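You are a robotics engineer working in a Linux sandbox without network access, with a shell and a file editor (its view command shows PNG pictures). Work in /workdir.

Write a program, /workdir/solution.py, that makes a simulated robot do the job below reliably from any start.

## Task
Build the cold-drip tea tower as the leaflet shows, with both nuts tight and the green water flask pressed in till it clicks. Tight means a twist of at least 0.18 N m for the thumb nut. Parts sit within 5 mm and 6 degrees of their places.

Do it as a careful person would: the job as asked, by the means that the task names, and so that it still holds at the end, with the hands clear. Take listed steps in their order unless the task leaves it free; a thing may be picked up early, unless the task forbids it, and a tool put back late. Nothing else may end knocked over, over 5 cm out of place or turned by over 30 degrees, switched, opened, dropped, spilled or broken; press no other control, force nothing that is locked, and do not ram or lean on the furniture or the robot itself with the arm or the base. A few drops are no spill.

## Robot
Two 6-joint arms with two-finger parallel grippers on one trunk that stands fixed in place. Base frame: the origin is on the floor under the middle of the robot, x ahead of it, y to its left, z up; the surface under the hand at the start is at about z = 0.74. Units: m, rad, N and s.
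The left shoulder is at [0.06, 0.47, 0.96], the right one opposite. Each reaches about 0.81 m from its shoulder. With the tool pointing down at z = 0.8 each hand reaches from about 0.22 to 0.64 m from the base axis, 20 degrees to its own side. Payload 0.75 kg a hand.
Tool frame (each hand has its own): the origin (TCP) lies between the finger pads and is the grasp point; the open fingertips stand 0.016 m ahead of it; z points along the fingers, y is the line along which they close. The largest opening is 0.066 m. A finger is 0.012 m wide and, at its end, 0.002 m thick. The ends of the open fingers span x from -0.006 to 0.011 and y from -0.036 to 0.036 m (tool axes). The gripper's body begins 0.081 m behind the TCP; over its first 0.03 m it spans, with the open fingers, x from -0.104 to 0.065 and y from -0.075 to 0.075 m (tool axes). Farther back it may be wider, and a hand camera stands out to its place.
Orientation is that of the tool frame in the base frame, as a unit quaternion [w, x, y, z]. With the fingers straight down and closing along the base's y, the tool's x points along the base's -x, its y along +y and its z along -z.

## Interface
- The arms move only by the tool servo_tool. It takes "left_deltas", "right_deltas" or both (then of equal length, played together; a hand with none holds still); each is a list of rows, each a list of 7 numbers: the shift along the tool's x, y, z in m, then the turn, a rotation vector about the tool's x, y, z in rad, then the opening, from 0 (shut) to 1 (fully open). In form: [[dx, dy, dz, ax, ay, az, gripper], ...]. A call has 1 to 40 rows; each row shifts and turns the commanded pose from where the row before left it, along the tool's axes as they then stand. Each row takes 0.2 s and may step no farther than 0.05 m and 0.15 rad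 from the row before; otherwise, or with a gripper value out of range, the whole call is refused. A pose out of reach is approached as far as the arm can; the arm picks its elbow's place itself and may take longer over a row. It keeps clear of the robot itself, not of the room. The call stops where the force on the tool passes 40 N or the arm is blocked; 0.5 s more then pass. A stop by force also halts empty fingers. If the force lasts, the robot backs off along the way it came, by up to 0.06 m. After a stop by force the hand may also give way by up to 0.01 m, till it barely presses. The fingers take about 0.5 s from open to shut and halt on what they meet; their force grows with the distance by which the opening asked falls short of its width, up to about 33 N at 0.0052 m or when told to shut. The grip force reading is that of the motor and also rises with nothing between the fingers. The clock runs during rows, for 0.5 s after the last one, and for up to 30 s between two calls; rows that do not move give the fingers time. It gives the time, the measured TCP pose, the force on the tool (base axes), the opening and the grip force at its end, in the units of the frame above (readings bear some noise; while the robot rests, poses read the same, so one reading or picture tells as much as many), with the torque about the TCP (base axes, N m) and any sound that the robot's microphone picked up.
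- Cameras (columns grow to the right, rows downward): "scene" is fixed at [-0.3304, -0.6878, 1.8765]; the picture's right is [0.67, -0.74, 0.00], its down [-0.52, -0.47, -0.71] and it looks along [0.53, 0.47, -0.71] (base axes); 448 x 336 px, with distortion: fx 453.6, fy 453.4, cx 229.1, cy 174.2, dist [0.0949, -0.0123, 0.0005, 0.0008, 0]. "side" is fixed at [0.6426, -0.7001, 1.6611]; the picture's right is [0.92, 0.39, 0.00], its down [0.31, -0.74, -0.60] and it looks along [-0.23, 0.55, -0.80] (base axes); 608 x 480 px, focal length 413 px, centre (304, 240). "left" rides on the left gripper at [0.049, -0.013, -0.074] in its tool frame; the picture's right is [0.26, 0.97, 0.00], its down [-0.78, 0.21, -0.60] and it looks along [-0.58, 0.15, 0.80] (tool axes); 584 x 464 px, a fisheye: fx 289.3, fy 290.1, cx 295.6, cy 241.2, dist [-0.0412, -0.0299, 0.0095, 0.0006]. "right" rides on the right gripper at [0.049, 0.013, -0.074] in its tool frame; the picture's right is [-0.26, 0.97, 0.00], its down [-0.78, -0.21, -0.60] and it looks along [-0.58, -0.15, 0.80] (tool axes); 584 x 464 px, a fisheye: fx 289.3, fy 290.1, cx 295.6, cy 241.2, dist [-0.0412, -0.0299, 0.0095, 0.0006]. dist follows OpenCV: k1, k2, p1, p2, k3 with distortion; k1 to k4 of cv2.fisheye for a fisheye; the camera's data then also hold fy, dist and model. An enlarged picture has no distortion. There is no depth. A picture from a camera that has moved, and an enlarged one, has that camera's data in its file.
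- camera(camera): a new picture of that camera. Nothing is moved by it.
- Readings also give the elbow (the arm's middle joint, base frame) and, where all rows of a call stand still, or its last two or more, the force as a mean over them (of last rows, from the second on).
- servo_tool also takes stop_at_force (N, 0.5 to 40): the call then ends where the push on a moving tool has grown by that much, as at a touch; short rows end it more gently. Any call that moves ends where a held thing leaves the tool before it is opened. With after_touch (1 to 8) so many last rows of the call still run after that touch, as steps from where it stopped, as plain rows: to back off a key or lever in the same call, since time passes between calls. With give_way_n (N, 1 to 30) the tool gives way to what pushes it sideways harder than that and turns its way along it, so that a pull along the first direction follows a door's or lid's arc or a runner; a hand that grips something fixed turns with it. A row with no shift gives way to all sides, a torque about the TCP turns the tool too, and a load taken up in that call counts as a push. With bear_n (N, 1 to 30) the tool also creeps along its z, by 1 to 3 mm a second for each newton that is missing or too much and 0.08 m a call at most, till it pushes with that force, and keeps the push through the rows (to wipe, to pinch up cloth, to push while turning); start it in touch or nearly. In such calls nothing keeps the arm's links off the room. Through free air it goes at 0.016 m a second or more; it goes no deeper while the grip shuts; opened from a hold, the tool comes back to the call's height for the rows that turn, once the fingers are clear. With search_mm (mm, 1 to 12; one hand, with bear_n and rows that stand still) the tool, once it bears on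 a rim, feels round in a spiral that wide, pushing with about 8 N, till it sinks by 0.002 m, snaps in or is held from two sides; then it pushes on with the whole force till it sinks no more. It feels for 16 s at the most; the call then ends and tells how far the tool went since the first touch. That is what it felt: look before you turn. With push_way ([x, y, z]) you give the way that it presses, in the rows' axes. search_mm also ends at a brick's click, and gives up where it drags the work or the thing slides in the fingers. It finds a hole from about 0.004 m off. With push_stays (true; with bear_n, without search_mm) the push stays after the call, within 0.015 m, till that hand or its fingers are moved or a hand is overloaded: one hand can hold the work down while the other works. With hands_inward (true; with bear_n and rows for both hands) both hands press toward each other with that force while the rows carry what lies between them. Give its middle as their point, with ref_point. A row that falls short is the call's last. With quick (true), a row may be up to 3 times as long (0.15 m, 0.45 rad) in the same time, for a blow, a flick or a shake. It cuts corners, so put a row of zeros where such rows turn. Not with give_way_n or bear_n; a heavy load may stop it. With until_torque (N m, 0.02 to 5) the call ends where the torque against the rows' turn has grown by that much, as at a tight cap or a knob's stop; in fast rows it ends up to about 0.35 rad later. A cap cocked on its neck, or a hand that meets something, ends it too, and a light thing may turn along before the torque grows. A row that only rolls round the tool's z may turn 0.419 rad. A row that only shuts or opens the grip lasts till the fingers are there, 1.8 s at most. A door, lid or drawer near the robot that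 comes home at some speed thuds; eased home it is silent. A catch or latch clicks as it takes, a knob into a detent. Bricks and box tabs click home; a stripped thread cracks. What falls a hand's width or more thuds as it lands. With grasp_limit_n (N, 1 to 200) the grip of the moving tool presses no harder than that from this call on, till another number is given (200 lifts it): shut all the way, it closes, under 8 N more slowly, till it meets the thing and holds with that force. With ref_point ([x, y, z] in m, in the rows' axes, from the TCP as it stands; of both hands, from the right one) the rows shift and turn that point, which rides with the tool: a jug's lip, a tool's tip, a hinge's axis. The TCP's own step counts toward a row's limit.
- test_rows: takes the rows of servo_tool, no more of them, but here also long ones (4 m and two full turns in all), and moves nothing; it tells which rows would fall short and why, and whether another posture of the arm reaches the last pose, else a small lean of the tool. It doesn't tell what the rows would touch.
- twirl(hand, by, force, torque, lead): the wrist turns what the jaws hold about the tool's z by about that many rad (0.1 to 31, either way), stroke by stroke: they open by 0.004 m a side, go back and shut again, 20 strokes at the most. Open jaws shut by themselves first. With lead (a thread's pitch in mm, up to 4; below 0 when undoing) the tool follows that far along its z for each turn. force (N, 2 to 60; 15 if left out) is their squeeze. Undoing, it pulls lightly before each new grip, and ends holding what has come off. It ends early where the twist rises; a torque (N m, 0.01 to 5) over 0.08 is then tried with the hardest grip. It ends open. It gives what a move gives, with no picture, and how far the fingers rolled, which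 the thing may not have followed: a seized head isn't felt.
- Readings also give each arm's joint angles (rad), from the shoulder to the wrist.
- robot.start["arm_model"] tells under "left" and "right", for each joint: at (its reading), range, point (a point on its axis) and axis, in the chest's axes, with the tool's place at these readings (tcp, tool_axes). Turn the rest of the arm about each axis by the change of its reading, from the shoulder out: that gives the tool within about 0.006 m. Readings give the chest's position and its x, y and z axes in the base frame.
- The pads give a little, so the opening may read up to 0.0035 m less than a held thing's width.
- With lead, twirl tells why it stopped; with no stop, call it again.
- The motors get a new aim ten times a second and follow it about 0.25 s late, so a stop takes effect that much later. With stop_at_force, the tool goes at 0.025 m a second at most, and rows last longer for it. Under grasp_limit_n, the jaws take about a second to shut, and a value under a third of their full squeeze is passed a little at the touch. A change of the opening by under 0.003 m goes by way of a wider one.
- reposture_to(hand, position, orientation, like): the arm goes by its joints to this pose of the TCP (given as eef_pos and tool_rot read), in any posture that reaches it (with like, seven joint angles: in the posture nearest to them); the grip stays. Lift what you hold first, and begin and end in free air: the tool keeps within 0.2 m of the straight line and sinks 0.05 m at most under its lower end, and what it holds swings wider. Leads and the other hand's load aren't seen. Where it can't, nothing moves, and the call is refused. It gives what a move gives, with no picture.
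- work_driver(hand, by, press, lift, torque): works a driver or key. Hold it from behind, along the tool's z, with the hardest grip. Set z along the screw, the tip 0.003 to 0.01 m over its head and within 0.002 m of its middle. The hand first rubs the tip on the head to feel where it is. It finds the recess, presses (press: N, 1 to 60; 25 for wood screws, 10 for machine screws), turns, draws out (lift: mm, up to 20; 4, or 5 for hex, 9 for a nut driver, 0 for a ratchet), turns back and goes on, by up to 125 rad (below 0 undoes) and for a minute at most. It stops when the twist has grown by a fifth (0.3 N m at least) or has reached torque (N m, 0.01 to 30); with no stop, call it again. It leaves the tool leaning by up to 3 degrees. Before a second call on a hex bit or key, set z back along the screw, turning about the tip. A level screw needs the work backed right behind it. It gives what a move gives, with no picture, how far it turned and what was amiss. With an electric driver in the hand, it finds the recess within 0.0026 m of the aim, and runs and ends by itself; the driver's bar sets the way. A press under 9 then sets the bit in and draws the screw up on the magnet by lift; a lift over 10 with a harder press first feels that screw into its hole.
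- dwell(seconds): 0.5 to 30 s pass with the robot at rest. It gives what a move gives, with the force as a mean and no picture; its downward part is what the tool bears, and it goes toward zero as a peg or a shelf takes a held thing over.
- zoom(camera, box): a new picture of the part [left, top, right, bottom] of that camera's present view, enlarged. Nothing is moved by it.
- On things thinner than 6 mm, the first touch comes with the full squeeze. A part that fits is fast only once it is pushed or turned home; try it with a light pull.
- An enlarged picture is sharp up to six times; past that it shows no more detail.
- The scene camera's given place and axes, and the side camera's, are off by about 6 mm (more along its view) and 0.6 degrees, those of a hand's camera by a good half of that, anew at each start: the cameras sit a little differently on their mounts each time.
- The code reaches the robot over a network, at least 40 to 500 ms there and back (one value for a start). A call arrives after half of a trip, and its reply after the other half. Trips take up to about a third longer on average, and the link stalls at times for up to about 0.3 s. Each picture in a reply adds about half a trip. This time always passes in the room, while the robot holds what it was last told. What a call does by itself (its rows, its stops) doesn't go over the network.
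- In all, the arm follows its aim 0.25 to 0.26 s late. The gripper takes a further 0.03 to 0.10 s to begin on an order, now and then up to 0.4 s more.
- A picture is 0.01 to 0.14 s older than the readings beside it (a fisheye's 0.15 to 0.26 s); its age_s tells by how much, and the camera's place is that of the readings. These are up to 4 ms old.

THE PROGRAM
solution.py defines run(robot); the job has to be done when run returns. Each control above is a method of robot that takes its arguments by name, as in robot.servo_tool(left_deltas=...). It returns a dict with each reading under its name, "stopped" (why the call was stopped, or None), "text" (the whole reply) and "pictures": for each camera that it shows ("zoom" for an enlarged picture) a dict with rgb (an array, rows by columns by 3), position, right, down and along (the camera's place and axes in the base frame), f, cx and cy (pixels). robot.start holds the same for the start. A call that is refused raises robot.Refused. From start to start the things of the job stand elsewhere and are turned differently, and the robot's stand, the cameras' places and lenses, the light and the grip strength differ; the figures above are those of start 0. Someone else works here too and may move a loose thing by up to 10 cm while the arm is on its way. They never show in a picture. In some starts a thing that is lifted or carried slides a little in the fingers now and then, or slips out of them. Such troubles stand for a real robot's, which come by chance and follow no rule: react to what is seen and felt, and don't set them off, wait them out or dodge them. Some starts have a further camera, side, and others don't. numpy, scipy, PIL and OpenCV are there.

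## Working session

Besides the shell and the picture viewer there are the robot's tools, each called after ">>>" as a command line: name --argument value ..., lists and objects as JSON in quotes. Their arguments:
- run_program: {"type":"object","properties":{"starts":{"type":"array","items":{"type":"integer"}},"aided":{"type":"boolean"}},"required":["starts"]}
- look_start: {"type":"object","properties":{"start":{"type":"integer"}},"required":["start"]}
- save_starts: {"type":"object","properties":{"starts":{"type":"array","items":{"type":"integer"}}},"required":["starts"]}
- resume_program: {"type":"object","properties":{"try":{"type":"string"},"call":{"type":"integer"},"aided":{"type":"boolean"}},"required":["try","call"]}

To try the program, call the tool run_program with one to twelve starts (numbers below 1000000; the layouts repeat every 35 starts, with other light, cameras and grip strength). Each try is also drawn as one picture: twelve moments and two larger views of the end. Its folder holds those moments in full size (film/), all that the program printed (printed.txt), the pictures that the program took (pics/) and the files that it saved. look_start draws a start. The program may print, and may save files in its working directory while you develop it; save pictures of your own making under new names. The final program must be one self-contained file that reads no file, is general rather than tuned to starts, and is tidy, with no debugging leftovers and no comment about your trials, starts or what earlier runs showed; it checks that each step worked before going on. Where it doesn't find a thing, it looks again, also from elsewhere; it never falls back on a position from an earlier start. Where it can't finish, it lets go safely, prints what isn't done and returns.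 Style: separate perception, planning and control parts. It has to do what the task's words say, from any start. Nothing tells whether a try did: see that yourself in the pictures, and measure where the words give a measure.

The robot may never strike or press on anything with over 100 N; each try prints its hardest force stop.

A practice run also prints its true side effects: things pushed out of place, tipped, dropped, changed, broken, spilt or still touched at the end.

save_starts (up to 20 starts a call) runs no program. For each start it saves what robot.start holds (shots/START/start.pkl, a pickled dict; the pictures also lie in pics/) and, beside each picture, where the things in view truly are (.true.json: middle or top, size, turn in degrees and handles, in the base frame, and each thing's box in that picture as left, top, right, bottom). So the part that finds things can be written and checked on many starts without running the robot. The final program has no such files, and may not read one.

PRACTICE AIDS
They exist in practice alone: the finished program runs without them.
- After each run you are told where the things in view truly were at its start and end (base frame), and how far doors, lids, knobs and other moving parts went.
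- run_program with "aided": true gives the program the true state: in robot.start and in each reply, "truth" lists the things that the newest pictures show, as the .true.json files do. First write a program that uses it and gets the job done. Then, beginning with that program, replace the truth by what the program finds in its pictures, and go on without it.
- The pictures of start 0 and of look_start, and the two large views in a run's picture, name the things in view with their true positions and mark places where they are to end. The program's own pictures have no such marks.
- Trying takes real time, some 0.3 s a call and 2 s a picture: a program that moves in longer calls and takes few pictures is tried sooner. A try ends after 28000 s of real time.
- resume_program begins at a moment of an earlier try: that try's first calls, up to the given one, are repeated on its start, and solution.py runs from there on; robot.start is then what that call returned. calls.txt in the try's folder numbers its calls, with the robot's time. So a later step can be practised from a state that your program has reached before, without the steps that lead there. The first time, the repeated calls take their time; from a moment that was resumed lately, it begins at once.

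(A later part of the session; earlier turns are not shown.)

```bash
cd /workdir; cat src/10_geometry.py src/15_shapes.py src/20_parts.py
```

```text
"""Builds the cold-drip tea tower with two arms.

Geometry    rigid motions, the arms' kinematics and the shapes of the parts
Perception  self-calibration of the arms; finding and measuring parts in pictures
Planning    grasps, placements and collision-free paths
Control     accurate motion of the soft arms
Job         the leaflet's steps, each one checked before the next
"""
import collections
import contextlib
import copy
import functools
import itertools
from typing import NamedTuple

import cv2
import numpy as np
import scipy.sparse as sparse
from scipy.linalg import block_diag
from scipy.sparse.csgraph import connected_components, dijkstra
from scipy.spatial import ConvexHull, KDTree
from scipy.spatial.distance import cdist
from scipy.spatial.transform import Rotation

# ======================================================================================
# Geometry: rigid motions
# ======================================================================================

MM = 1e-3
TABLE_Z = 0.74
UP = np.array([0.0, 0.0, 1.0])


def turn(vector):
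    """Rotation matrix of a rotation vector."""
    return cv2.Rodrigues(np.array(vector, float))[0]


def turn_of(matrix):
    """Rotation vector of a rotation matrix."""
    return Rotation.from_matrix(matrix).as_rotvec()


def about_x(angle):
    c, s = np.cos(angle), np.sin(angle)
    return np.array([[1, 0, 0], [0, c, -s], [0, s, c]])


def about_y(angle):
    c, s = np.cos(angle), np.sin(angle)
    return np.array([[c, 0, s], [0, 1, 0], [-s, 0, c]])


def about_z(angle):
    c, s = np.cos(angle), np.sin(angle)
    return np.array([[c, -s, 0], [s, c, 0], [0, 0, 1]])


def pose(position=(0, 0, 0), rotation=None):
    result = np.eye(4)
    result[:3, 3] = position
    if rotation is not None:
        result[:3, :3] = rotation
    return result


def inverse(frame):
    return pose(-frame[:3, :3].T @ frame[:3, 3], frame[:3, :3].T)


def carry(frame, points):
    """Points given in `frame`, expressed in its parent frame."""
    return np.asarray(points) @ frame[:3, :3].T + frame[:3, 3]


def within(frame, points):
    """Points given in the parent frame, expressed in `frame`."""
    return (np.asarray(points) - frame[:3, 3]) @ frame[:3, :3]


def nudged(frame, twist):
    """`frame` shifted by twist[:3] and turned about its origin by twist[3:] (parent axes)."""
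    return pose(frame[:3, 3] + twist[:3], turn(twist[3:]) @ frame[:3, :3])


def difference(frame, reference):
    """The twist that nudges `reference` into `frame`."""
    return np.r_[frame[:3, 3] - reference[:3, 3], turn_of(frame[:3, :3] @ reference[:3, :3].T)]


def raised(frame, height):
    return pose(UP * height) @ frame


def spun(frame, angle):
    """`frame` turned about its own z."""
    return frame @ pose(rotation=about_z(angle))


def length(vectors):
    return np.linalg.norm(vectors, axis=-1)


def unit(vectors):
    return vectors / (length(vectors)[..., None] + 1e-12)


def wrap(angle, period=2 * np.pi):
    return (angle + period / 2) % period - period / 2


def heading(vector):
    return np.arctan2(vector[..., 1], vector[..., 0])


# ======================================================================================
# Geometry: the arms
# ======================================================================================

SIDES = {"left": 1, "right": -1}
UPPER_ARM = np.array([0.05955, 0.0, 0.3])
FOREARM = 0.3
HAND_LENGTH = 0.1998
JOINT_LOW = np.array([-3.054, -1.815, 0.035, -3.054, -1.833, -3.054])
JOINT_HIGH = np.array([3.054, 1.222, 3.107, 3.054, 2.199, 3.054])
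FULL_GAP = 0.066


def aimed(azimuth, tilt, roll=0.0):
    """The tool's axes when it points down and then tilts toward an azimuth."""
    return about_z(azimuth) @ about_y(np.pi - tilt) @ about_z(roll)


class Chain:
    """One arm's kinematics: as its motors tell it, and as it truly is.

    `errors` holds the shift (3) and turn (3) of the shoulder, the zero errors of joints
    2 to 6 (5) and the shift (3) and turn (3) of the camera on its mount.
    """

    ERROR_SPREAD = np.array([0.01] * 3 + [0.012] * 5 + [0.05] * 3 + [0.004] * 3 + [0.005] * 3)

    def __init__(self, side, shoulder, mount):
        self.side = side
        self.shoulder = np.array(shoulder, float)
        self.mount = mount
        self.errors = np.zeros(len(self.ERROR_SPREAD))

    def links(self, q):
        """A point on each joint's axis, the axes and the tool pose, by the motors."""
        waist = about_z(q[0])
        upper = waist @ about_y(q[1])
        fore = upper @ about_y(q[2])
        roll = fore @ about_z(q[3])
        tool = roll @ about_y(q[4]) @ about_z(q[5])
        elbow = self.shoulder + upper @ UPPER_ARM
        wrist = elbow + fore[:, 2] * FOREARM
        points = np.array([self.shoulder, self.shoulder, elbow, wrist, wrist, wrist])
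        axes = np.array([UP, upper[:, 1], fore[:, 1], fore[:, 2], roll[:, 1], tool[:, 2]])
        return points, axes, pose(wrist + tool[:, 2] * HAND_LENGTH, tool)

    def motor_pose(self, q):
        return self.links(q)[2]

    def motor_joints(self, tool, flipped=False):
        """Joint angles (elbow up) for tool poses by the motors; NaN where out of reach."""
        wrist = tool[..., :3, 3] - HAND_LENGTH * tool[..., :3, 2] - self.shoulder
        span, upper = length(wrist), length(UPPER_ARM)
        span = np.where((0.05 < span) & (span < upper + FOREARM), span, np.nan)
        crook = np.arctan2(UPPER_ARM[0], UPPER_ARM[2])
        waist = heading(wrist)
        lean = (np.arctan2(length(wrist[..., :2]), wrist[..., 2]) - crook
                - np.arccos((upper ** 2 + span ** 2 - FOREARM ** 2) / (2 * upper * span)))
        bend = crook + np.arccos((span ** 2 - upper ** 2 - FOREARM ** 2) / (2 * upper * FOREARM))
        level = (tool[..., 0, :3] + 1j * tool[..., 1, :3]) * np.exp(-1j * waist)[..., None]
        plane = (level.real + 1j * tool[..., 2, :3]) * np.exp(1j * (lean + bend))[..., None]
        s = -1 if flipped else 1
        return np.stack([waist, lean, bend, np.arctan2(s * level.imag[..., 2], s * plane.real[..., 2]),
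                         s * np.arccos(np.clip(plane.imag[..., 2], -1, 1)),
                         np.arctan2(s * plane.imag[..., 1], -s * plane.imag[..., 0])], -1)

    def jacobian(self, q, point=(0, 0, 0)):
        """Twist of a point of the tool for each joint's turn."""
        points, axes, tool = self.links(q)
        return np.vstack([np.cross(axes, carry(tool, point) - points).T, axes.T])

    def base(self):
        rotation = turn(self.errors[3:6])
        return pose(self.shoulder + self.errors[:3] - rotation @ self.shoulder, rotation)

    def zero_errors(self):
        return np.r_[0, self.errors[6:11]]

    def tool(self, q):
        """Where the tool truly is at these readings."""
        return self.base() @ self.motor_pose(q + self.zero_errors())

    def limbs(self, q):
        """The true frames of the forearm and the upper arm, with z along them."""
        points, axes, _ = self.links(q + self.zero_errors())
        ways = unit(points[2:4] - points[1:3])
        return [self.base() @ pose(start, np.c_[np.cross(axes[1], way), axes[1], way])
                for start, way in zip(points[2:0:-1], ways[::-1])]

    def joints(self, tool, flipped=False):
        """The readings at which the tool truly has these poses; NaN where out of reach."""
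        return self.motor_joints(inverse(self.base()) @ tool, flipped) - self.zero_errors()

    def eye(self):
        """The camera's true pose in the tool frame."""
        return nudged(self.mount, self.errors[11:])

    def camera(self, q):
        return self.tool(q) @ self.eye()

    def camera_jacobian(self, q):
        """Twist of the camera for a change of each of the errors."""
        points, axes, tool = self.links(q + self.zero_errors())
        base = self.base()
        tool = base @ tool
        points = carry(base, np.vstack([[self.shoulder] * 3, points[1:]]))
        axes = np.vstack([np.eye(3), axes[1:] @ base[:3, :3].T])
        result = np.zeros((6, len(self.errors)))
        result[:3, :3] = np.eye(3)
        result[:3, 3:11] = np.cross(axes, (tool @ self.eye())[:3, 3] - points).T
        result[3:, 3:11] = axes.T
        result[:3, 11:14] = result[3:, 14:17] = tool[:3, :3]
        return result


# ======================================================================================
# Geometry: solids (dimensions are given in mm and kept in m)
# ======================================================================================

def circle(radius, height, step, centre=(0, 0)):
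    """Points and tangents round a level circle."""
    angle = np.linspace(0, 2 * np.pi, max(12, int(2 * np.pi * radius / step)), endpoint=False)
    c, s, zero = np.cos(angle), np.sin(angle), np.zeros(len(angle))
    return np.c_[centre[0] + radius * c, centre[1] + radius * s, zero + height], np.c_[-s, c, zero]


def stretch(start, end, step):
    """Points and tangents along a straight line."""
    start, way = np.asarray(start, float), np.subtract(end, start)
    count = max(1, round(length(way) / step))
    return start + (np.arange(count)[:, None] + 0.5) / count * way, np.tile(unit(way), (count, 1))


def joined(lines):
    return tuple(np.vstack(part) for part in zip(*lines))


def thinned(points, step):
    """A subset of the points about `step` apart; earlier points are preferred."""
    tree, wanted, chosen = KDTree(points), np.ones(len(points), bool), []
    while wanted.any():
        chosen.append(wanted.argmax())
        wanted[tree.query_ball_point(points[chosen[-1]], 0.8 * step)] = False
    return points[chosen]


class Lathe:
    """A solid of revolution about z; its profile is a closed chain of (radius, height)."""

    CELL, BORDER = 0.25 * MM, 12 * MM

    def __init__(self, *profile):
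        self.profile = np.array(profile, float) * MM
        self.low = np.array([0, self.profile[:, 1].min() - self.BORDER])
        cells = np.ceil((self.profile.max(0) + self.BORDER - self.low) / self.CELL).astype(int)
        whole = np.where(self.profile[:, :1] > 0, self.profile, self.profile - [0.1, 0])
        inside = np.zeros(cells[::-1], np.uint8)
        cv2.fillPoly(inside, [np.rint((whole - self.low) / self.CELL).astype(np.int32)], 1)
        self.field = self.CELL * (cv2.distanceTransform(1 - inside, cv2.DIST_L2, 0) + inside
                                  - cv2.distanceTransform(inside, cv2.DIST_L2, 0)).T

    def distance(self, points):
        at = (np.stack([np.hypot(points[..., 0], points[..., 1]), points[..., 2]], -1)
              - self.low) / self.CELL
        near = np.clip(at, 0, np.array(self.field.shape) - 1)
        cell = np.rint(near).astype(int)
        return self.field[cell[..., 0], cell[..., 1]] + length(at - near) * self.CELL

    def edges(self, eye, step):
        """Creases and outlines as seen from `eye`, hidden ones too."""
        lines = []
        for before, (r, z), after in zip(np.roll(self.profile, 1, 0), self.profile,
                                         np.roll(self.profile, -1, 0)):
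            if r > 3 * MM and unit((r, z) - before) @ unit(after - (r, z)) < 0.85:
                lines.append(circle(r, z, step))
            if abs(after[1] - z) > 1.5 * MM and min(r, after[0]) > 0:
                cosine = (r + (after[0] - r) * (eye[2] - z) / (after[1] - z)) / length(eye[:2])
                for side in (1, -1) if abs(cosine) < 0.95 else ():
                    way = about_z(heading(eye) + side * np.arccos(cosine))[:, 0]
                    lines.append(stretch(way * r + UP * z, way * after[0] + UP * after[1], step))
        return joined(lines)

    def skin(self, step):
        rings = [self.profile] + [stretch(a, b, step)[0] for a, b in
                                  itertools.pairwise(self.profile) if length(a - b) > step]
        return np.vstack([circle(r, z, step)[0] for r, z in np.vstack(rings)])


class Ball:
    def __init__(self, radius):
        self.radius = radius * MM
        self.centre = UP * self.radius

    def distance(self, points):
        return length(points - self.centre) - self.radius

    def edges(self, eye, step):
        way, inset = unit(eye - self.centre), self.radius ** 2 / length(eye - self.centre)
        axes = about_z(heading(way)) @ about_y(np.arccos(way[2]))
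        points, tangents = circle(np.sqrt(max(self.radius ** 2 - inset ** 2, 0)), inset, step)
        return points @ axes.T + self.centre, tangents @ axes.T

    def skin(self, step):
        return np.vstack([circle(self.radius * np.sin(a), self.radius * (1 - np.cos(a)), step)[0]
                          for a in np.linspace(0, np.pi, 7)])


class Prism:
    """An upright prism on a rounded rectangle (or circle), with bevelled ends."""

    def __init__(self, size, heights, corner=0.0, x=0.0, bevel=0.0):
        self.half = np.array(size, float) * MM / 2
        self.heights = np.array(heights, float) * MM
        self.corner, self.bevel = corner * MM, bevel * MM
        self.centre = np.array([x * MM, 0])

    def distance(self, points):
        over = np.abs(points[..., :2] - self.centre) - self.half + self.corner
        flat = length(np.maximum(over, 0)) + np.minimum(over.max(-1), 0) - self.corner
        high = np.abs(points[..., 2] - self.heights.mean()) - np.ptp(self.heights) / 2
        flat, high = flat + self.bevel, high + self.bevel
        return (np.hypot(np.maximum(flat, 0), np.maximum(high, 0))
                + np.minimum(np.maximum(flat, high), 0) - self.bevel)

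    def corners(self):
        return self.centre + (self.half - self.corner) * [[1, 1], [-1, 1], [-1, -1], [1, -1]]

    def rim(self, height, step):
        lines, corners = [], self.corners()
        for k, (here, ahead) in enumerate(zip(corners, np.roll(corners, -1, 0))):
            if self.corner > 2 * MM:
                points, tangents = circle(self.corner, height, step, here)
                quarter = np.arange(len(points)) * 4 // len(points) == k
                lines.append((points[quarter], tangents[quarter]))
            if length(ahead - here) > MM:
                out = about_z((k + 1) * np.pi / 2)[:2, 0] * self.corner
                lines.append(stretch([*here + out, height], [*ahead + out, height], step))
        return joined(lines)

    def edges(self, eye, step):
        lines = []
        for height, end in zip(self.heights, (-UP, UP)):
            points, tangents = self.rim(height, step)
            diagonal = np.cross(tangents, UP) + end
            graze = unit(np.cross(tangents, eye - points))
            graze *= np.sign((graze * diagonal).sum(1))[:, None]
            outline = (graze * diagonal).sum(1, keepdims=True) > 1
            lines.append((points + self.bevel * (np.where(outline, graze, unit(diagonal)) - diagonal),
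                          tangents))
        for corner, signs in zip(self.corners(), ([1, 1], [-1, 1], [-1, -1], [1, -1])):
            graze = unit(eye[:2] - corner)[::-1] * [1, -1]
            graze *= np.sign(graze @ signs)
            if graze @ signs > 1 or self.corner <= 2 * MM:
                at = corner + self.corner * (graze if graze @ signs > 1 else unit(np.array(signs)))
                lines.append(stretch([*at, self.heights[0]], [*at, self.heights[1]], step))
        return joined(lines)

    def skin(self, step):
        levels = np.linspace(*self.heights, 2 + int(np.ptp(self.heights) / step))
        return np.vstack([self.rim(z, step)[0] for z in levels])


def bore(diameter, heights, x=0.0):
    return Prism((diameter, diameter), heights, diameter / 2, x)


class Hull:
    """The convex hull of some corners."""

    def __init__(self, corners):
        self.corners = np.array(corners, float) * MM
        hull = ConvexHull(self.corners)
        self.faces = self.corners[hull.simplices]
        planes = np.unique(hull.equations.round(9), axis=0)
        self.normals, self.offsets = planes[:, :3], planes[:, 3]
        self.middle = (self.corners.min(0) + self.corners.max(0)) / 2
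        self.reach = length(self.corners - self.middle).max()

    def distance(self, points):
        return (points @ self.normals.T + self.offsets).max(-1)

    def hides(self, points, eye, margin):
        """For which points the line to the eye comes within `margin` of the hull."""
        outside = points @ self.normals.T + self.offsets - margin
        rate = (eye - points) @ self.normals.T + 1e-12
        crossing = -outside / rate
        return (np.where(rate < 0, crossing, 0).max(1, initial=0)
                < np.where(rate > 0, crossing, 1).min(1, initial=1))

    def skin(self, step):
        points = [self.corners]
        for a, b, c in self.faces:
            count = int(3 * max(length(b - a), length(c - a)) / step) + 1
            u, v = np.triu_indices(count + 1)
            points.append(a + np.outer(u, b - a) / count + np.outer(count - v, c - a) / count)
        return thinned(np.vstack(points), step)


def box(xs, ys, zs):
    return Hull(list(itertools.product(xs, ys, zs)))


class Placed:
    """A solid set at a pose."""

    def __init__(self, solid, frame):
        self.solid, self.frame = solid, frame

    @property
    def middle(self):
        return carry(self.frame, self.solid.middle)

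    def distance(self, points):
        return self.solid.distance(within(self.frame, points))

    def hides(self, points, eye, margin):
        return self.solid.hides(within(self.frame, points), within(self.frame, eye), margin)

    def edges(self, eye, step):
        points, tangents = self.solid.edges(within(self.frame, eye), step)
        return carry(self.frame, points), tangents @ self.frame[:3, :3].T

    def skin(self, step):
        return carry(self.frame, self.solid.skin(step))


class Shape:
    """Solids joined, less holes. Its origin is the middle of its foot, with z up."""

    def __init__(self, *solids, holes=()):
        self.solids, self.holes = solids, tuple(holes)
        self.skin = np.vstack([solid.skin(9 * MM) for solid in solids])
        self.middle = (self.skin.min(0) + self.skin.max(0)) / 2 * UP
        self.height = self.skin[:, 2].max()
        self.reach = length(self.skin - self.middle).max()

    def distance(self, points):
        return np.max([np.min([solid.distance(points) for solid in self.solids], 0)]
                      + [-hole.distance(points) for hole in self.holes], 0)

    def edges(self, eye, step):
        """Points and tangents of the edges that show from `eye`."""
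        points, tangents = joined([solid.edges(eye, step) for solid in self.solids + self.holes])
        keep = np.abs(self.distance(points)) < 0.6 * MM
        keep[keep] = ~self.hides(points[keep], eye, -0.2 * MM)
        return points[keep], tangents[keep]

    def hides(self, points, eye, margin):
        """For which points the line to the eye comes within `margin` of the shape."""
        way = unit(eye - points)
        ahead = ((self.middle - points) * way).sum(1)
        chord = (self.reach + 3 * MM) ** 2 - length(self.middle - points) ** 2 + ahead ** 2
        chord = np.sqrt(np.maximum(chord, 0))
        along = np.maximum(ahead - chord, 1.5 * MM)
        last = np.minimum(ahead + chord, length(eye - points))
        hidden = np.zeros(len(points), bool)
        live = np.flatnonzero(along < last)
        while len(live):
            ladder = along[live, None] + np.arange(8) * 1.2 * MM
            gap = self.distance(points[live, None] + way[live, None] * ladder[..., None]) - margin
            hidden[live] = gap.min(1) < 0
            along[live] = ladder[:, -1] + np.maximum(gap[:, -1], 1.2 * MM)
            live = live[~hidden[live] & (along[live] < last[live])]
        return hidden



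# ======================================================================================
# Geometry: the robot's body
# ======================================================================================

FINGER = Hull([(x, y, z) for x, z, ys in (
    (-3, 16, (0, 2)), (9, 16, (0, 2)), (-21, -38, (5, 23)), (20, -38, (5, 23)),
    (-27, -58, (7, 27)), (23, -58, (7, 27)), (-21, -80, (8, 27)), (21, -80, (8, 27))) for y in ys])
PAD = np.array([3, 0, 9]) * MM
FINGER_PIECES = (FINGER, box((15, 30), (6, 27), (-64, -44)))
HAND_PIECES = (
    box((-20, 20), (-76, 76), (-110, -80)),
    box((-34, 34), (-34, 34), (-225, -85)),
    Hull([(x, y, z) for x, z in ((-35, -110), (-88, -94), (-103, -100), (-113, -122), (-72, -144),
                                 (-35, -137)) for y in (-24, 24)]))
CAMERA_PIECE = Hull([(x, y, z) for x, z in ((30, -86), (58, -76), (66, -87), (53, -99), (30, -94))
                     for y in (-12, 12)])
ARM_PIECE = box((-30, 30), (-34, 34), (-30, 300))
PLATFORM = box((-400, 205), (-700, 700), (600, 835))


def finger_frames(gap):
    """The frames of the two fingers in the tool frame; one is the other's mirror image."""
    return [pose((0, side * gap / 2, 0), np.diag([1, side, 1])) for side in (1, -1)]


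def hand_pieces(side, gap):
    """The hand's solids in the tool frame: the fingers first."""
    return ([Placed(piece, frame) for piece in FINGER_PIECES for frame in finger_frames(gap)]
            + [Placed(piece, pose()) for piece in HAND_PIECES]
            + [Placed(CAMERA_PIECE, pose((0, -14 * MM * SIDES[side], 0)))])


def arm_pieces(chain, q, gap):
    """The solids of a hand, its forearm and its upper arm in the base frame."""
    tool = chain.tool(q)
    return ([Placed(piece.solid, tool @ piece.frame) for piece in hand_pieces(chain.side, gap)]
            + [Placed(ARM_PIECE, frame) for frame in chain.limbs(q)])


# ======================================================================================
# Geometry: the parts
# ======================================================================================

POST_OFFSET = 68
WOOD = (0.33, -0.3, -0.3)
BRASS = (0.22, -0.65, -0.25)


def resting(shape, tilt):
    """The pose in which a shape, tilted about its y, touches the floor with its middle over the origin."""
    axes = about_y(tilt)
    return pose((-(axes @ shape.middle)[0], 0, -(shape.skin @ axes[2]).min()), axes)


class Kind:
    """What is known of a kind of part beforehand.

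    `tint` is its colour against the mat's, as the logarithms of red/green, blue/green and
    brightness. `period` is the least turn that leaves it the same: 0 if it is round.
    `rest` is how it is laid out on the table.
    """

    def __init__(self, name, shape, tint, period=0.0, tilt=0.0):
        self.name, self.shape, self.period = name, shape, period
        self.tint, self.rest = np.array(tint), resting(shape, tilt)

    def rests(self):
        """All the ways in which it may come to lie after a fall."""
        if 0 < self.period < 2 * np.pi or isinstance(self.shape.solids[0], Ball):
            return [self.rest]
        section = np.mgrid[-0.04:0:0.5 * MM, 0:1, 0:0.1:0.5 * MM].reshape(3, -1).T
        section = section[self.shape.distance(section) <= 0][:, ::2]
        centre = [0, np.average(section[:, 1], weights=section[:, 0])]
        outline = np.vstack([section, section * [-1, 1]]) - centre
        corners = outline[ConvexHull(outline).vertices]
        sides = unit(np.roll(corners, -1, 0) - corners)
        steady = np.maximum((unit(corners) * sides).sum(1), -(unit(np.roll(corners, -1, 0)) * sides).sum(1)) < -0.12
        return [resting(self.shape, tilt) for tilt in np.sort(heading(sides[steady])) if tilt > -0.01]


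def square(width, heights, x=0.0, bevel=0.0):
    return Prism((width, width), heights, bevel, x, bevel)


def board(*holes):
    return Shape(Prism((180, 56), (0, 12), 8.5, bevel=1), holes=holes)


PLINTH = Kind("marble plinth", Shape(
    Prism((190, 110), (0, 30), 12, bevel=2),
    holes=[square(17, (7, 30), x) for x in (POST_OFFSET, -POST_OFFSET)] + [bore(64, (25, 30))]),
    (-0.04, -0.17, -0.05), np.pi)
POST = Kind("post", Shape(
    square(16, (0, 26), bevel=0.7), square(22, (24, 134), bevel=0.5),
    square(16, (132, 252), bevel=0.5), Lathe((0, 250), (3.9, 250), (3.9, 276.5), (0, 277))),
    WOOD, np.pi / 2, tilt=np.pi / 2)
SQUARE_SHELF = Kind("square-holed shelf", board(
    *[square(17.4, (0, 12), x) for x in (POST_OFFSET, -POST_OFFSET)], bore(37.6, (0, 12))),
    WOOD, np.pi)
ROUND_SHELF = Kind("round-holed shelf", board(
    *[bore(10.2, (0, 12), x) for x in (POST_OFFSET, -POST_OFFSET)], bore(23.3, (0, 12))),
    WOOD, np.pi)
CARAFE = Kind("glass carafe", Shape(Lathe(
    (0, 0), (27.5, 0), (30.5, 2), (30.5, 52), (25, 66), (25, 85), (21.5, 85), (21.5, 66), (27, 52),
    (27, 5), (0, 5))), (-0.04, -0.06, -0.15))
FUNNEL = Kind("china funnel", Shape(Lathe(
    (4, 0), (20, 0), (21, 8), (27, 8), (27, 20), (26, 20), (4, 7))), (0.11, -0.15, 0.25))
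CHAMBER = Kind("leaf chamber", Shape(Lathe(
    (0, 0), (17, 0), (17.5, 14.5), (27, 14.5), (27, 75), (23.3, 75), (23.3, 20), (0, 18))),
    (0.43, -0.63, -0.4))
SIEVE = Kind("sieve", Shape(Lathe(
    (0, 0), (20.7, 0), (22, 2), (22, 48), (27, 48), (27, 57), (26, 58), (18.8, 58), (18.8, 48),
    (20.5, 46), (20.5, 4), (0, 4))), (0.08, -0.12, -0.05))
TEA_BALL = Kind("tea ball", Shape(Ball(13.5)), (0.03, -0.46, -0.25))
SPREADER = Kind("drip spreader", Shape(Lathe(
    (0, 0), (16.5, 0), (17.5, 6.5), (26, 6.5), (26, 17), (23, 17), (20, 11), (0, 8))), (-0.15, 0.2, -0.1))
NUT = Kind("thumb nut", Shape(Lathe(
    (4.2, 0), (13.4, 0), (13.7, 16), (7.1, 24), (0, 26), (0, 16), (4.2, 16))), BRASS)
KNOB = Kind("dripper's knob", Shape(Placed(
    Lathe((0, 20), (2.4, 20), (2.4, 27.8), (5.7, 27.8), (5.7, 33.2), (0, 33.2)),
    pose(UP * 29 * MM, about_x(np.pi / 2)))), (0, 0, -0.8))
DRIPPER = Kind("brass dripper", Shape(Lathe(
    (0, 0), (9.7, 0), (10.5, 18), (22, 18), (22, 40), (17.4, 40), (16.2, 39), (16.2, 27.5), (0, 27.5)),
    *KNOB.shape.solids), BRASS, 2 * np.pi)
FLASK = Kind("green water flask", Shape(Lathe(
    (0, 0), (15.5, 0), (15.3, 15), (30, 30), (30, 88), (26.5, 88), (26.5, 30.5), (3, 15), (0, 15))),
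    (-0.39, -0.4, -0.25))
LID = Kind("walnut lid", Shape(
    Lathe((0, 0), (24, 0), (25, 8), (0, 8)), Prism((60, 60), (7, 13), 30, bevel=1),
    Prism((16, 16), (10, 27), 8, bevel=1.5)), WOOD)
DISH = Kind("tiny dish", Shape(Lathe(
    (0, 0), (18, 0), (27.5, 12), (25.5, 12), (17, 3), (0, 3))), (0.05, -0.17, 0.35))
STOCK = {PLINTH: 1, POST: 2, SQUARE_SHELF: 1, ROUND_SHELF: 1, CARAFE: 1, FUNNEL: 1, CHAMBER: 1,
         SIEVE: 1, TEA_BALL: 1, SPREADER: 1, NUT: 2, DRIPPER: 1, FLASK: 1, LID: 1, DISH: 1}


class Thing(Placed):
    """A part, and where it is believed to be."""

    def __init__(self, kind, frame):
        super().__init__(kind.shape, frame)
        self.kind = kind

    def spin_like(self, frame):
        """Turns a round part about its own axis till it is as near to `frame` as may be."""
        if not self.kind.period:
            self.frame = spun(self.frame, heading(frame[:3, 0] @ self.frame[:3, :3]))
```

```bash
cd /workdir; cat src/30_camera.py src/35_edges.py
```

```text
# ======================================================================================
# Perception: pictures
# ======================================================================================

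class Station:
    """Where a hand's camera stood for some pictures, from both arms' readings at the time."""

    def __init__(self, own, other):
        self.chain, self.q, self.gap = own
        self.other = other
        self.update()

    def update(self):
        """Follows a change of the arm's calibration."""
        self.frame = self.chain.camera(self.q)

    @property
    def middle(self):
        return self.frame[:3, 3]

    def robot_pieces(self):
        """The solids of the robot that may be in the way."""
        return arm_pieces(self.chain, self.q, self.gap)[:4] + arm_pieces(*self.other)


class View:
    """A picture of a hand's camera, whole or enlarged."""

    def __init__(self, picture, station):
        self.rgb, self.station = picture["rgb"], station
        self.focal = np.array([picture["f"], picture.get("fy", picture["f"])])
        self.centre = np.array([picture["cx"], picture["cy"]]) - 0.5
        self.fisheye = picture["dist"] if picture.get("model") == "fisheye" else None
        self.size = np.array(self.rgb.shape[1::-1])
        self.tone = cv2.GaussianBlur(np.log(self.rgb + np.float32(25)), (0, 0), 0.7)
        rows = cv2.blur(self.tone, (1, 5))[::4]
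        self.grain = max(np.median(length(rows[:, 2:] - rows[:, :-2])) / 2, 0.003)

    @property
    def frame(self):
        return self.station.frame

    @property
    def eye(self):
        return self.station.middle

    def _bent(self, angle):
        k, square = self.fisheye, angle * angle
        return angle * (1 + square * (k[0] + square * (k[1] + square * (k[2] + square * k[3]))))

    def pixels_of(self, local):
        """Pixels of points in the camera's frame."""
        if self.fisheye is None:
            flat = local[..., :2] / np.maximum(local[..., 2:], 1e-3)
        else:
            radius = length(local[..., :2])[..., None] + 1e-12
            angle = np.minimum(np.arctan2(radius, local[..., 2:]), 1.5)
            flat = local[..., :2] * self._bent(angle) / radius
        return flat * self.focal + self.centre

    def project(self, points):
        return self.pixels_of(within(self.frame, points))

    def slopes(self, points):
        """Pixels of points, and their change (n, 2, 3) with the points' places."""
        pixels = self.project(points)
        return pixels, np.stack([(self.project(points + step) - pixels) / 1e-5
                                 for step in np.eye(3) * 1e-5], -1)

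    def bearings(self, pixels):
        """Unit rays through pixels, in the camera's frame."""
        flat = (pixels - self.centre) / self.focal
        if self.fisheye is None:
            return unit(np.c_[flat, np.ones(len(flat))])
        table = np.linspace(0, 1.5, 600)
        angle = np.interp(length(flat), self._bent(table), table)
        return np.c_[unit(flat) * np.sin(angle)[:, None], np.cos(angle)]

    def shows(self, pixels, border=4):
        """Which pixels lie in the picture."""
        inside = ((pixels > border) & (pixels < self.size - 1 - border)).all(-1)
        if self.fisheye is not None:
            inside &= length(pixels - self.centre) < self.focal[0] - border
        return inside

    def free(self):
        return self.free_pixels(5)

    def free_cells(self, points):
        """Rows and columns of those points that lie in the picture and clear of the robot."""
        pixels = self.project(points)
        columns, rows = pixels[self.shows(pixels)].astype(int).T
        return rows[self.free[rows, columns] > 0], columns[self.free[rows, columns] > 0]

    def free_pixels(self, border):
        """A mask of the picture, less the robot and a border round it."""
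        free = self.shows(np.dstack(np.meshgrid(*map(np.arange, self.size))), 0).astype(np.uint8)
        for piece in self.station.robot_pieces():
            corners = within(self.frame, carry(piece.frame, piece.solid.corners))
            local = np.linspace(corners[:, None], corners[None], 12).reshape(-1, 3)
            local = local[local[:, 2] > 0.3 * length(local)]
            if len(local) > 2:
                cv2.fillConvexPoly(free, cv2.convexHull(self.pixels_of(local).astype(np.int32)), 0)
        return cv2.erode(free, np.ones((2 * border + 1,) * 2, np.uint8))


# ======================================================================================
# Perception: self-calibration of the arms
# ======================================================================================

class Calibration:
    """Finds both arms' errors from what their cameras see of the still room."""

    def __init__(self, chains):
        self.chains = list(chains)
        self.width = len(Chain.ERROR_SPREAD)
        self.mean = np.zeros(self.width * len(self.chains))
        self.information = np.diag(np.tile(Chain.ERROR_SPREAD ** -2, len(self.chains)))

    def values(self):
        return np.concatenate([chain.errors for chain in self.chains])

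    def shift(self, step, views):
        for chain, part in zip(self.chains, step.reshape(-1, self.width)):
            chain.errors = chain.errors + part
        for view in views:
            view.station.update()

    def jacobian(self, station):
        """Twist of a camera for a change of each error of both arms."""
        result = np.zeros((6, len(self.mean)))
        first = self.chains.index(station.chain) * self.width
        result[:, first:first + self.width] = station.chain.camera_jacobian(station.q)
        return result

    def solve(self, views):
        """Calibrates; returns the least number of agreeing sightings that an arm has."""
        found = [self._features(view) for view in views]
        owner = np.concatenate([np.full(len(at), i) for i, (at, _) in enumerate(found)])
        rays = np.vstack([view.bearings(at) for view, (at, _) in zip(views, found)])
        pairs = self._matches([descriptors for _, descriptors in found])
        pairs = self._fit_pairs(views, owner, rays, pairs)
        seen = owner[self._fit_tracks(views, owner, rays, pairs)]
        return min(sum(views[i].station.chain is chain for i in seen) for chain in self.chains)

    @staticmethod
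    def _features(view):
        grey = (np.sqrt(cv2.cvtColor(view.rgb, cv2.COLOR_RGB2GRAY) / 255) * 255).astype(np.uint8)
        sift = cv2.SIFT_create(1200, 3, 0.012, 10, 1.3, enable_precise_upscale=True)
        keys, descriptors = sift.detectAndCompute(grey, view.free_pixels(16))
        if len(keys) < 2:
            return np.zeros((2, 2)), np.zeros((2, 128), np.float32)
        descriptors = np.sqrt(descriptors / (descriptors.sum(1, keepdims=True) + 1e-6))
        return np.array([key.pt for key in keys]), descriptors

    @staticmethod
    def _matches(descriptors):
        first = np.cumsum([0] + [len(d) for d in descriptors])
        pairs = []
        for i, j in itertools.combinations(range(len(descriptors)), 2):
            alike = descriptors[i] @ descriptors[j].T
            rows, best = np.arange(len(alike)), alike.argmax(1)
            top = alike[rows, best]
            mutual = alike.max(0)[best] == top
            alike[rows, best] = 0
            good = mutual & (1 - top < 0.6 * (1 - alike.max(1)))
            if good.sum() >= 15:
                pairs.append(np.c_[first[i] + rows[good], first[j] + best[good]])
        return np.vstack(pairs) if pairs else np.zeros((0, 2), int)

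    def _state(self, views):
        poses = np.array([view.frame for view in views])
        return poses[:, :3, 3], poses[:, :3, :3], np.array([self.jacobian(v.station) for v in views])

    def _fit_pairs(self, views, owner, rays, pairs):
        """Makes the two rays of each match meet; returns the matches for which they do."""
        i, j = owner[pairs.T]
        for tolerance in np.geomspace(0.1, 0.002, 22):
            places, axes, slopes = self._state(views)
            a, b = np.einsum("nij,nj->ni", axes[owner], rays)[pairs.T]
            line = places[j] - places[i]
            across_a, across_b, normal = np.cross(line, a), np.cross(line, b), np.cross(a, b)
            norm = np.hypot(length(across_a), length(across_b)) + 1e-3
            miss = (line * normal).sum(1) / norm
            by_line = normal - (miss / norm)[:, None] * (np.cross(a, across_a) + np.cross(b, across_b))
            rows = (np.einsum("nk,nkp->np", np.c_[-by_line, np.cross(across_b, a)], slopes[i])
                    + np.einsum("nk,nkp->np", np.c_[by_line, np.cross(b, across_a)], slopes[j]))
            rows /= norm[:, None]
            weighted = rows.T / (tolerance ** 2 + miss ** 2) / 4
            pull = weighted @ miss + self.information @ (self.values() - self.mean)
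            self.shift(-np.linalg.solve(weighted @ rows + self.information, pull), views)
        return pairs[np.abs(miss) < 0.004]

    def _fit_tracks(self, views, owner, rays, pairs):
        """Bundle adjustment; returns the features that agree with the result."""
        graph = sparse.coo_matrix((np.ones(len(pairs)), pairs.T), (len(rays),) * 2)
        label = connected_components(graph, directed=False)[1]
        used = np.flatnonzero(np.bincount(label)[label] >= 3)
        if len(used) < 30:
            return used
        track = np.unique(label[used], return_inverse=True)[1]
        gather = sparse.csr_matrix((np.ones(len(used)), (track, np.arange(len(used)))))
        owner, rays = owner[used], rays[used]

        def by_track(terms):
            return (gather @ terms.reshape(len(used), -1)).reshape(-1, *terms.shape[1:])

        places, axes, _ = self._state(views)
        ray = np.einsum("nij,nj->ni", axes[owner], rays)
        across = np.eye(3) * 1.000001 - ray[:, :, None] * ray[:, None]
        points = np.linalg.solve(by_track(across), by_track(across @ places[owner, :, None]))[..., 0]
        for tolerance in np.r_[np.geomspace(0.006, 0.0015, 8), [0.0015] * 4]:
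            places, axes, slopes = self._state(views)
            sight = points[track] - places[owner]
            way = unit(sight)
            miss = way - np.einsum("nij,nj->ni", axes[owner], rays)
            weight = (length(sight) > 0.08) / (0.003 * (1 + (length(miss) / tolerance) ** 2 / 2))
            by_point = (np.eye(3) - way[:, :, None] * way[:, None]) / length(sight)[:, None, None]
            by_camera = np.concatenate([-by_point, np.cross(np.eye(3), way[:, None])], 2)
            by_error = weight[:, None, None] * by_camera @ slopes[owner]
            by_point, weighted = weight[:, None, None] * by_point, weight[:, None] * miss
            spread = np.linalg.inv(by_track(by_point @ by_point) + np.eye(3))
            coupling = by_track(by_point @ by_error)
            point_pull = by_track(by_point @ weighted[..., None])
            flat, reduced = by_error.reshape(-1, len(self.mean)), spread @ coupling
            information = (self.information + flat.T @ flat
                           - np.einsum("nip,niq->pq", coupling, reduced))
            pull = (self.information @ (self.values() - self.mean) + flat.T @ weighted.ravel()
                    - np.einsum("nip,ni->p", reduced, point_pull[..., 0]))
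            step = -np.linalg.solve(information, pull)
            points -= (spread @ point_pull)[..., 0] + reduced @ step
            self.shift(step, views)
        self.mean, self.information = self.values(), information
        agree = length(miss) < 0.004
        self.landmarks = points[by_track(agree * 1.0) >= 4]
        return used[agree]


# ======================================================================================
# Perception: fitting parts to the edges in pictures
# ======================================================================================

def clearness(contrast):
    return contrast ** 2 / (contrast ** 2 + 0.012 ** 2)


class Outline:
    """The edges of one thing that one view should show."""

    def __init__(self, thing, view, screens):
        self.thing, self.view = thing, view
        eye = within(thing.frame, view.eye)
        step = np.clip(5 * length(eye - thing.solid.middle) / view.focal[0], 2 * MM, 4 * MM)
        points, tangents = thing.solid.edges(eye, step)
        places = carry(thing.frame, points)
        keep = view.shows(view.project(places)) & (np.abs((unit(eye - points) * tangents).sum(1)) < 0.97)
        for screen in screens:
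            if screen is not thing and keep.any() and self._may_hide(screen):
                keep[keep] = ~screen.hides(places[keep], view.eye, self._margin(screen))
        self.points, self.tangents = points[keep], tangents[keep]

    @staticmethod
    def _margin(screen):
        return -0.2 * MM if isinstance(screen, Thing) else 1.0 * MM

    def _may_hide(self, screen):
        ways = np.array([screen.middle, self.thing.middle]) - self.view.eye
        reaches = np.array([screen.solid.reach, self.thing.solid.reach]) / length(ways)
        apart = np.arccos(np.clip(unit(ways[0]) @ unit(ways[1]), -1, 1))
        return reaches.max() > 1 or apart < np.arcsin(reaches).sum()

    def match(self, tolerance):
        """Looks across each edge point for the likeliest edge in the picture.

        Gives the points, the pixels by which they move across the edge for a shift, the
        pixels by which they miss, the tolerance in pixels and the edges' contrast.
        """
        places = carry(self.thing.frame, self.points)
        pixels, slopes = self.view.slopes(places)
        along = unit(np.einsum("nij,nj->ni", slopes, self.tangents @ self.thing.frame[:3, :3].T))
        across = along[:, ::-1] * [1, -1]
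        rates = np.einsum("ni,nij->nj", across, slopes)
        spread = np.clip(tolerance * length(rates), 0.7, 24)
        reach = int(2.5 * spread.max()) + 3
        steps = np.arange(-reach, reach + 1)
        line = pixels[:, None] + steps[:, None] * across[:, None]
        strip = np.mean([cv2.remap(self.view.tone, np.float32(line + aside * along[:, None]), None,
                                   cv2.INTER_LINEAR, borderMode=cv2.BORDER_REPLICATE)
                         for aside in (-2.4, -1.2, 0, 1.2, 2.4)], 0)
        contrast = length(strip[:, 2:] - strip[:, :-2]) / 2
        before, here, after = contrast[:, :-2], contrast[:, 1:-1], contrast[:, 2:]
        peak = (here > before) & (here >= after)
        offsets = steps[2:-2] + peak * (before - after) / (2 * np.minimum(before - 2 * here + after, -1e-6))
        here = here * peak
        best = (clearness(here) * np.sqrt(here) * np.exp(-0.5 * (offsets / spread[:, None]) ** 2)).argmax(1)
        rows = np.arange(len(best))
        return places, rates, offsets[rows, best], spread, here[rows, best]

    def support(self):
        """For each edge point, how well the picture bears it out: 0 to 1."""
        _, _, miss, spread, contrast = self.match(0.6 * MM)
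        odds = (contrast / (2.3 * self.view.grain)) ** 4
        return odds / (1 + odds) * np.exp(-0.5 * (miss / spread) ** 2)

    def darkness(self):
        """How much darker than the picture at large it is just inside the edge points."""
        inside = carry(self.thing.frame, 0.7 * self.points + 0.3 * self.points.mean(0))
        return np.median(self.view.tone[::8, ::8, 0]) - self.view.tone[self.view.free_cells(inside)][:, 0]


def outlines_of(things, views, screens):
    found = [Outline(thing, view, pieces + list(screens))
             for view, pieces in ((view, view.station.robot_pieces()) for view in views) for thing in things
             if view.shows(view.project(carry(thing.frame, thing.solid.skin))).any()]
    return [outline for outline in found if len(outline.points) >= 6]


def support_of(thing, outlines):
    """The share of a thing's edges that the pictures bear out.

    It is reckoned for the edges across each of the thing's axes, and the least one counts.
    """
    outlines = [outline for outline in outlines if outline.thing is thing]
    if sum(len(outline.points) for outline in outlines) < 20:
        return 0.0
    across = 1.001 - np.vstack([outline.tangents for outline in outlines]) ** 2
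    return (np.concatenate([outline.support() for outline in outlines]) @ across / across.sum(0)).min()


class Fit:
    """Moves things and cameras, each within its spread, till edges and pictures agree.

    `spreads` gives for each thing and station that may move six standard deviations: of the
    shift of its middle and of its turn, in base axes.
    """

    def __init__(self, things, views, screens, spreads, calibration=None):
        self.things, self.views, self.screens, self.calibration = things, views, screens, calibration
        self.slots = {body: slice(6 * i, 6 * i + 6) for i, body in enumerate(spreads)}
        self.prior = np.diag(np.concatenate(list(spreads.values())) ** -2.0)
        self.moved = np.zeros(len(self.prior))
        self.arms = slice(len(self.prior), None)
        if calibration:
            self.prior = block_diag(self.prior, calibration.information)
            self.moved = np.r_[self.moved, calibration.values() - calibration.mean]
        self.information, self.outlines = self.prior, []

    def solve(self, tolerance, finest=0.3 * MM):
        count = 3 + int(3 * np.log(tolerance / finest))
        for k, tolerance in enumerate(np.r_[np.geomspace(tolerance, finest, count), finest]):
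            if k in (0, count // 2):
                self.outlines = outlines_of(self.things, self.views, self.screens)
            self._step(tolerance)
        return self

    def support(self, thing):
        return support_of(thing, self.outlines)

    def doubt(self, thing, point):
        """The standard deviations of the place of a point of a thing."""
        slot = self.slots[thing]
        lever = np.c_[np.eye(3), np.cross(np.eye(3), thing.middle - point)]
        return np.sqrt(np.diag(lever @ np.linalg.inv(self.information)[slot, slot] @ lever.T))

    def _step(self, tolerance):
        information, pull = self.prior.copy(), -self.prior @ self.moved
        for outline in self.outlines:
            thing, view = outline.thing, outline.view
            places, rates, miss, spread, contrast = outline.match(tolerance)
            rows = np.zeros((len(miss), len(pull)))
            by_camera = -np.c_[rates, np.cross(places - view.eye, rates)]
            if thing in self.slots:
                rows[:, self.slots[thing]] = np.c_[rates, np.cross(places - thing.middle, rates)]
            if view.station in self.slots:
                rows[:, self.slots[view.station]] = by_camera
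            elif self.calibration:
                rows[:, self.arms] = by_camera @ self.calibration.jacobian(view.station)
            weighted = rows.T * (clearness(contrast) / (1 + (miss / spread) ** 2) ** 2 / spread ** 2 / 2)
            information += weighted @ rows
            pull += weighted @ miss
        step = np.linalg.solve(information, pull)
        self.information, self.moved = information, self.moved + step
        for body, slot in self.slots.items():
            pivot = pose(body.middle)
            body.frame = nudged(pivot, step[slot]) @ inverse(pivot) @ body.frame
        if self.calibration:
            self.calibration.shift(step[self.arms], self.views)


def spread_of(level, height, tilt, yaw):
    return np.array([level, level, height, tilt, tilt, yaw])


# ======================================================================================
# Perception: finding parts on the table
# ======================================================================================

def tint_of(tone):
    return np.stack([tone[..., 0] - tone[..., 1], tone[..., 2] - tone[..., 1], tone[..., 1]], -1)


class Overview:
    """The table from above, as several views agree on it at each height."""

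    CELL, LAYER, COARSE = 1.5 * MM, 3 * MM, 8

    def __init__(self, views, low, high):
        self.low = np.array(low, float)
        self.blocks = np.ceil(np.subtract(high, low) / self.CELL / self.COARSE).astype(int)
        self.views, self.layers = views, {}
        self.pictures = [np.dstack([view.tone - self._mat_tone(view), view.free]) for view in views]

    @staticmethod
    def _mat_tone(view):
        spots = np.mgrid[0.28:0.7:0.01, -0.55:0.5:0.01, TABLE_Z:1].reshape(3, -1).T
        tones = view.tone[view.free_cells(spots)]
        return np.median(tones if len(tones) > 20 else view.tone.reshape(-1, 3), 0)

    def layer(self, index):
        """The edges (as doubled directions) and the tint that the views show on one level."""
        if index not in self.layers:
            cells = (np.indices(self.blocks).transpose(1, 2, 0) + 0.5) * self.COARSE - 0.5
            spots = np.dstack([self.low + cells * self.CELL,
                               np.full(self.blocks, TABLE_Z + index * self.LAYER)])
            total = np.zeros((*self.blocks * self.COARSE, 6), np.float32)
            for view, picture in zip(self.views, self.pictures):
                self._add_view(total, view, picture, spots)
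            mean = total[..., :5] / (total[..., 5:] + 0.05)
            edges = cv2.GaussianBlur(mean[..., :2], (0, 0), 0.7).view(np.complex64)
            self.layers[index] = edges, np.float16(tint_of(mean[..., 2:]))
        return self.layers[index]

    def _add_view(self, total, view, picture, spots):
        sight, pixels, n = view.eye - spots, view.project(spots), self.COARSE
        worth = np.clip(0.3 * sight[..., 2] / length(sight) ** 2, 0, 1) ** 2
        j, i, wide, high = cv2.boundingRect(np.uint8(view.shows(pixels, -10) & (worth > 0.03)))
        if not wide:
            return
        fine = cv2.resize(np.float32(np.dstack([pixels, worth])[i:i + high, j:j + wide]), None, fx=n, fy=n)
        flat = cv2.remap(picture, fine[..., :2], None, cv2.INTER_LINEAR)
        weight = fine[..., 2] * cv2.erode(np.floor(flat[..., 3]), np.ones((3, 3)))
        dx, dy = (cv2.Sobel(flat, -1, *order, scale=1 / 8) for order in ((0, 1), (1, 0)))
        xx, yy, xy = (cv2.transform(a * b, np.ones((1, 4))) for a, b in ((dx, dx), (dy, dy), (dx, dy)))
        scale = weight / (cv2.dilate(xx + yy, np.ones((3, 3))) + 0.025 ** 2)
        total[i * n:(i + high) * n, j * n:(j + wide) * n] += cv2.merge(
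            [(xx - yy) * scale, 2 * xy * scale] + [plane * weight for plane in cv2.split(flat)])

    def candidates(self, kind, rest, count):
        """The likeliest places of a part that lies on the table as `rest` has it, with scores.

        A guess is a cell and a turn. Coarse guesses are sifted by tint, then by edges too;
        the best of them are refined.
        """
        period = kind.period if abs(rest[2, 2]) > 0.99 else 2 * np.pi
        yaws = np.linspace(0, period, int(period * kind.shape.reach / (3 * MM)) + 1, endpoint=False)
        body, shape = Thing(kind, rest), (*self.blocks * self.COARSE, len(yaws))
        top = self._top_of(body)
        likeness = {index: tint_likeness(kind, self.layer(index)[1]) for index in set(self._levels(top))}
        near = cv2.blur(np.float32(np.max(list(likeness.values()), 0)), (35, 35))[::3, ::3]
        cells = np.argwhere(near >= min(0.06 + kind.shape.reach, near.max())) * 3
        guesses = np.vstack([np.c_[cells, np.full(len(cells), k)] for k in range(0, len(yaws), 2)])
        guesses = guesses[np.argsort(-self._tint_score(guesses, yaws, top[::4], likeness))[:80000]]

        def judged(guesses):
            return (self._edge_score(guesses, yaws, body)
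                    * (0.15 + self._tint_score(guesses, yaws, top, likeness)))

        guesses = guesses[np.argsort(-judged(guesses))[:2000]]
        around = np.argwhere(np.ones((3, 3, min(3, len(yaws))))) - 1
        guesses = (guesses[:, None] + around).reshape(-1, 3) % shape
        score = judged(guesses)
        found = []
        for _ in range(count):
            best = guesses[score.argmax()]
            place = pose([*self.low + best[:2] * self.CELL, TABLE_Z], about_z(yaws[best[2]]))
            found.append((score.max(), Thing(kind, place @ rest)))
            score[length(guesses[:, :2] - best[:2]) * self.CELL < 24 * MM] = -1
        return found

    @staticmethod
    def _top_of(body):
        """Some points of a body that show from above."""
        skin = carry(body.frame, body.solid.skin)
        low, high = skin.min(0), skin.max(0)
        columns = np.mgrid[low[0]:high[0]:11j, low[1]:high[1]:9j, high[2]:0:-MM]
        columns = columns.reshape(3, 99, -1).transpose(1, 2, 0)
        depth = body.distance(columns)
        solid = depth.min(1) < -0.7 * MM
        return columns[solid, (depth[solid] < 0).argmax(1)]

    def _levels(self, points):
        return np.rint(points[:, 2] / self.LAYER).astype(int)

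    def _cells(self, guesses, yaws, point):
        """Flat indices of the cells on which each guess puts a point of the part."""
        turned, width = complex(*point[:2]) * np.exp(1j * yaws) / self.CELL, self.blocks[1] * self.COARSE
        shifts = (np.rint(turned.real) * width + np.rint(turned.imag)).astype(int)
        return guesses[:, 0] * width + guesses[:, 1] + shifts[guesses[:, 2]]

    def _tint_score(self, guesses, yaws, points, likeness):
        return sum(likeness[level].take(self._cells(guesses, yaws, point), mode="clip")
                   for point, level in zip(points, self._levels(points))) / len(points)

    def _edge_score(self, guesses, yaws, body):
        points, tangents = body.edges(np.array([1e-3, 0, 5]), max(body.solid.reach / 14, 3 * MM))
        flat = np.abs(tangents[:, 2]) < 0.5
        total = 0
        for point, tangent, level in zip(points[flat], tangents[flat], self._levels(points[flat])):
            edges = self.layer(level)[0].take(self._cells(guesses, yaws, point), mode="clip")
            total -= (edges * np.exp(-2j * (heading(tangent) + yaws))[guesses[:, 2]]).real
        return total / flat.sum()


def tint_likeness(kind, tint):
    spread = np.r_[0.04 + 0.25 * np.abs(kind.tint[:2]) + 0.05 * length(kind.tint[:2]), 0.35]
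    return np.exp(-0.5 * (((tint - kind.tint) / spread) ** 2).sum(-1))
```

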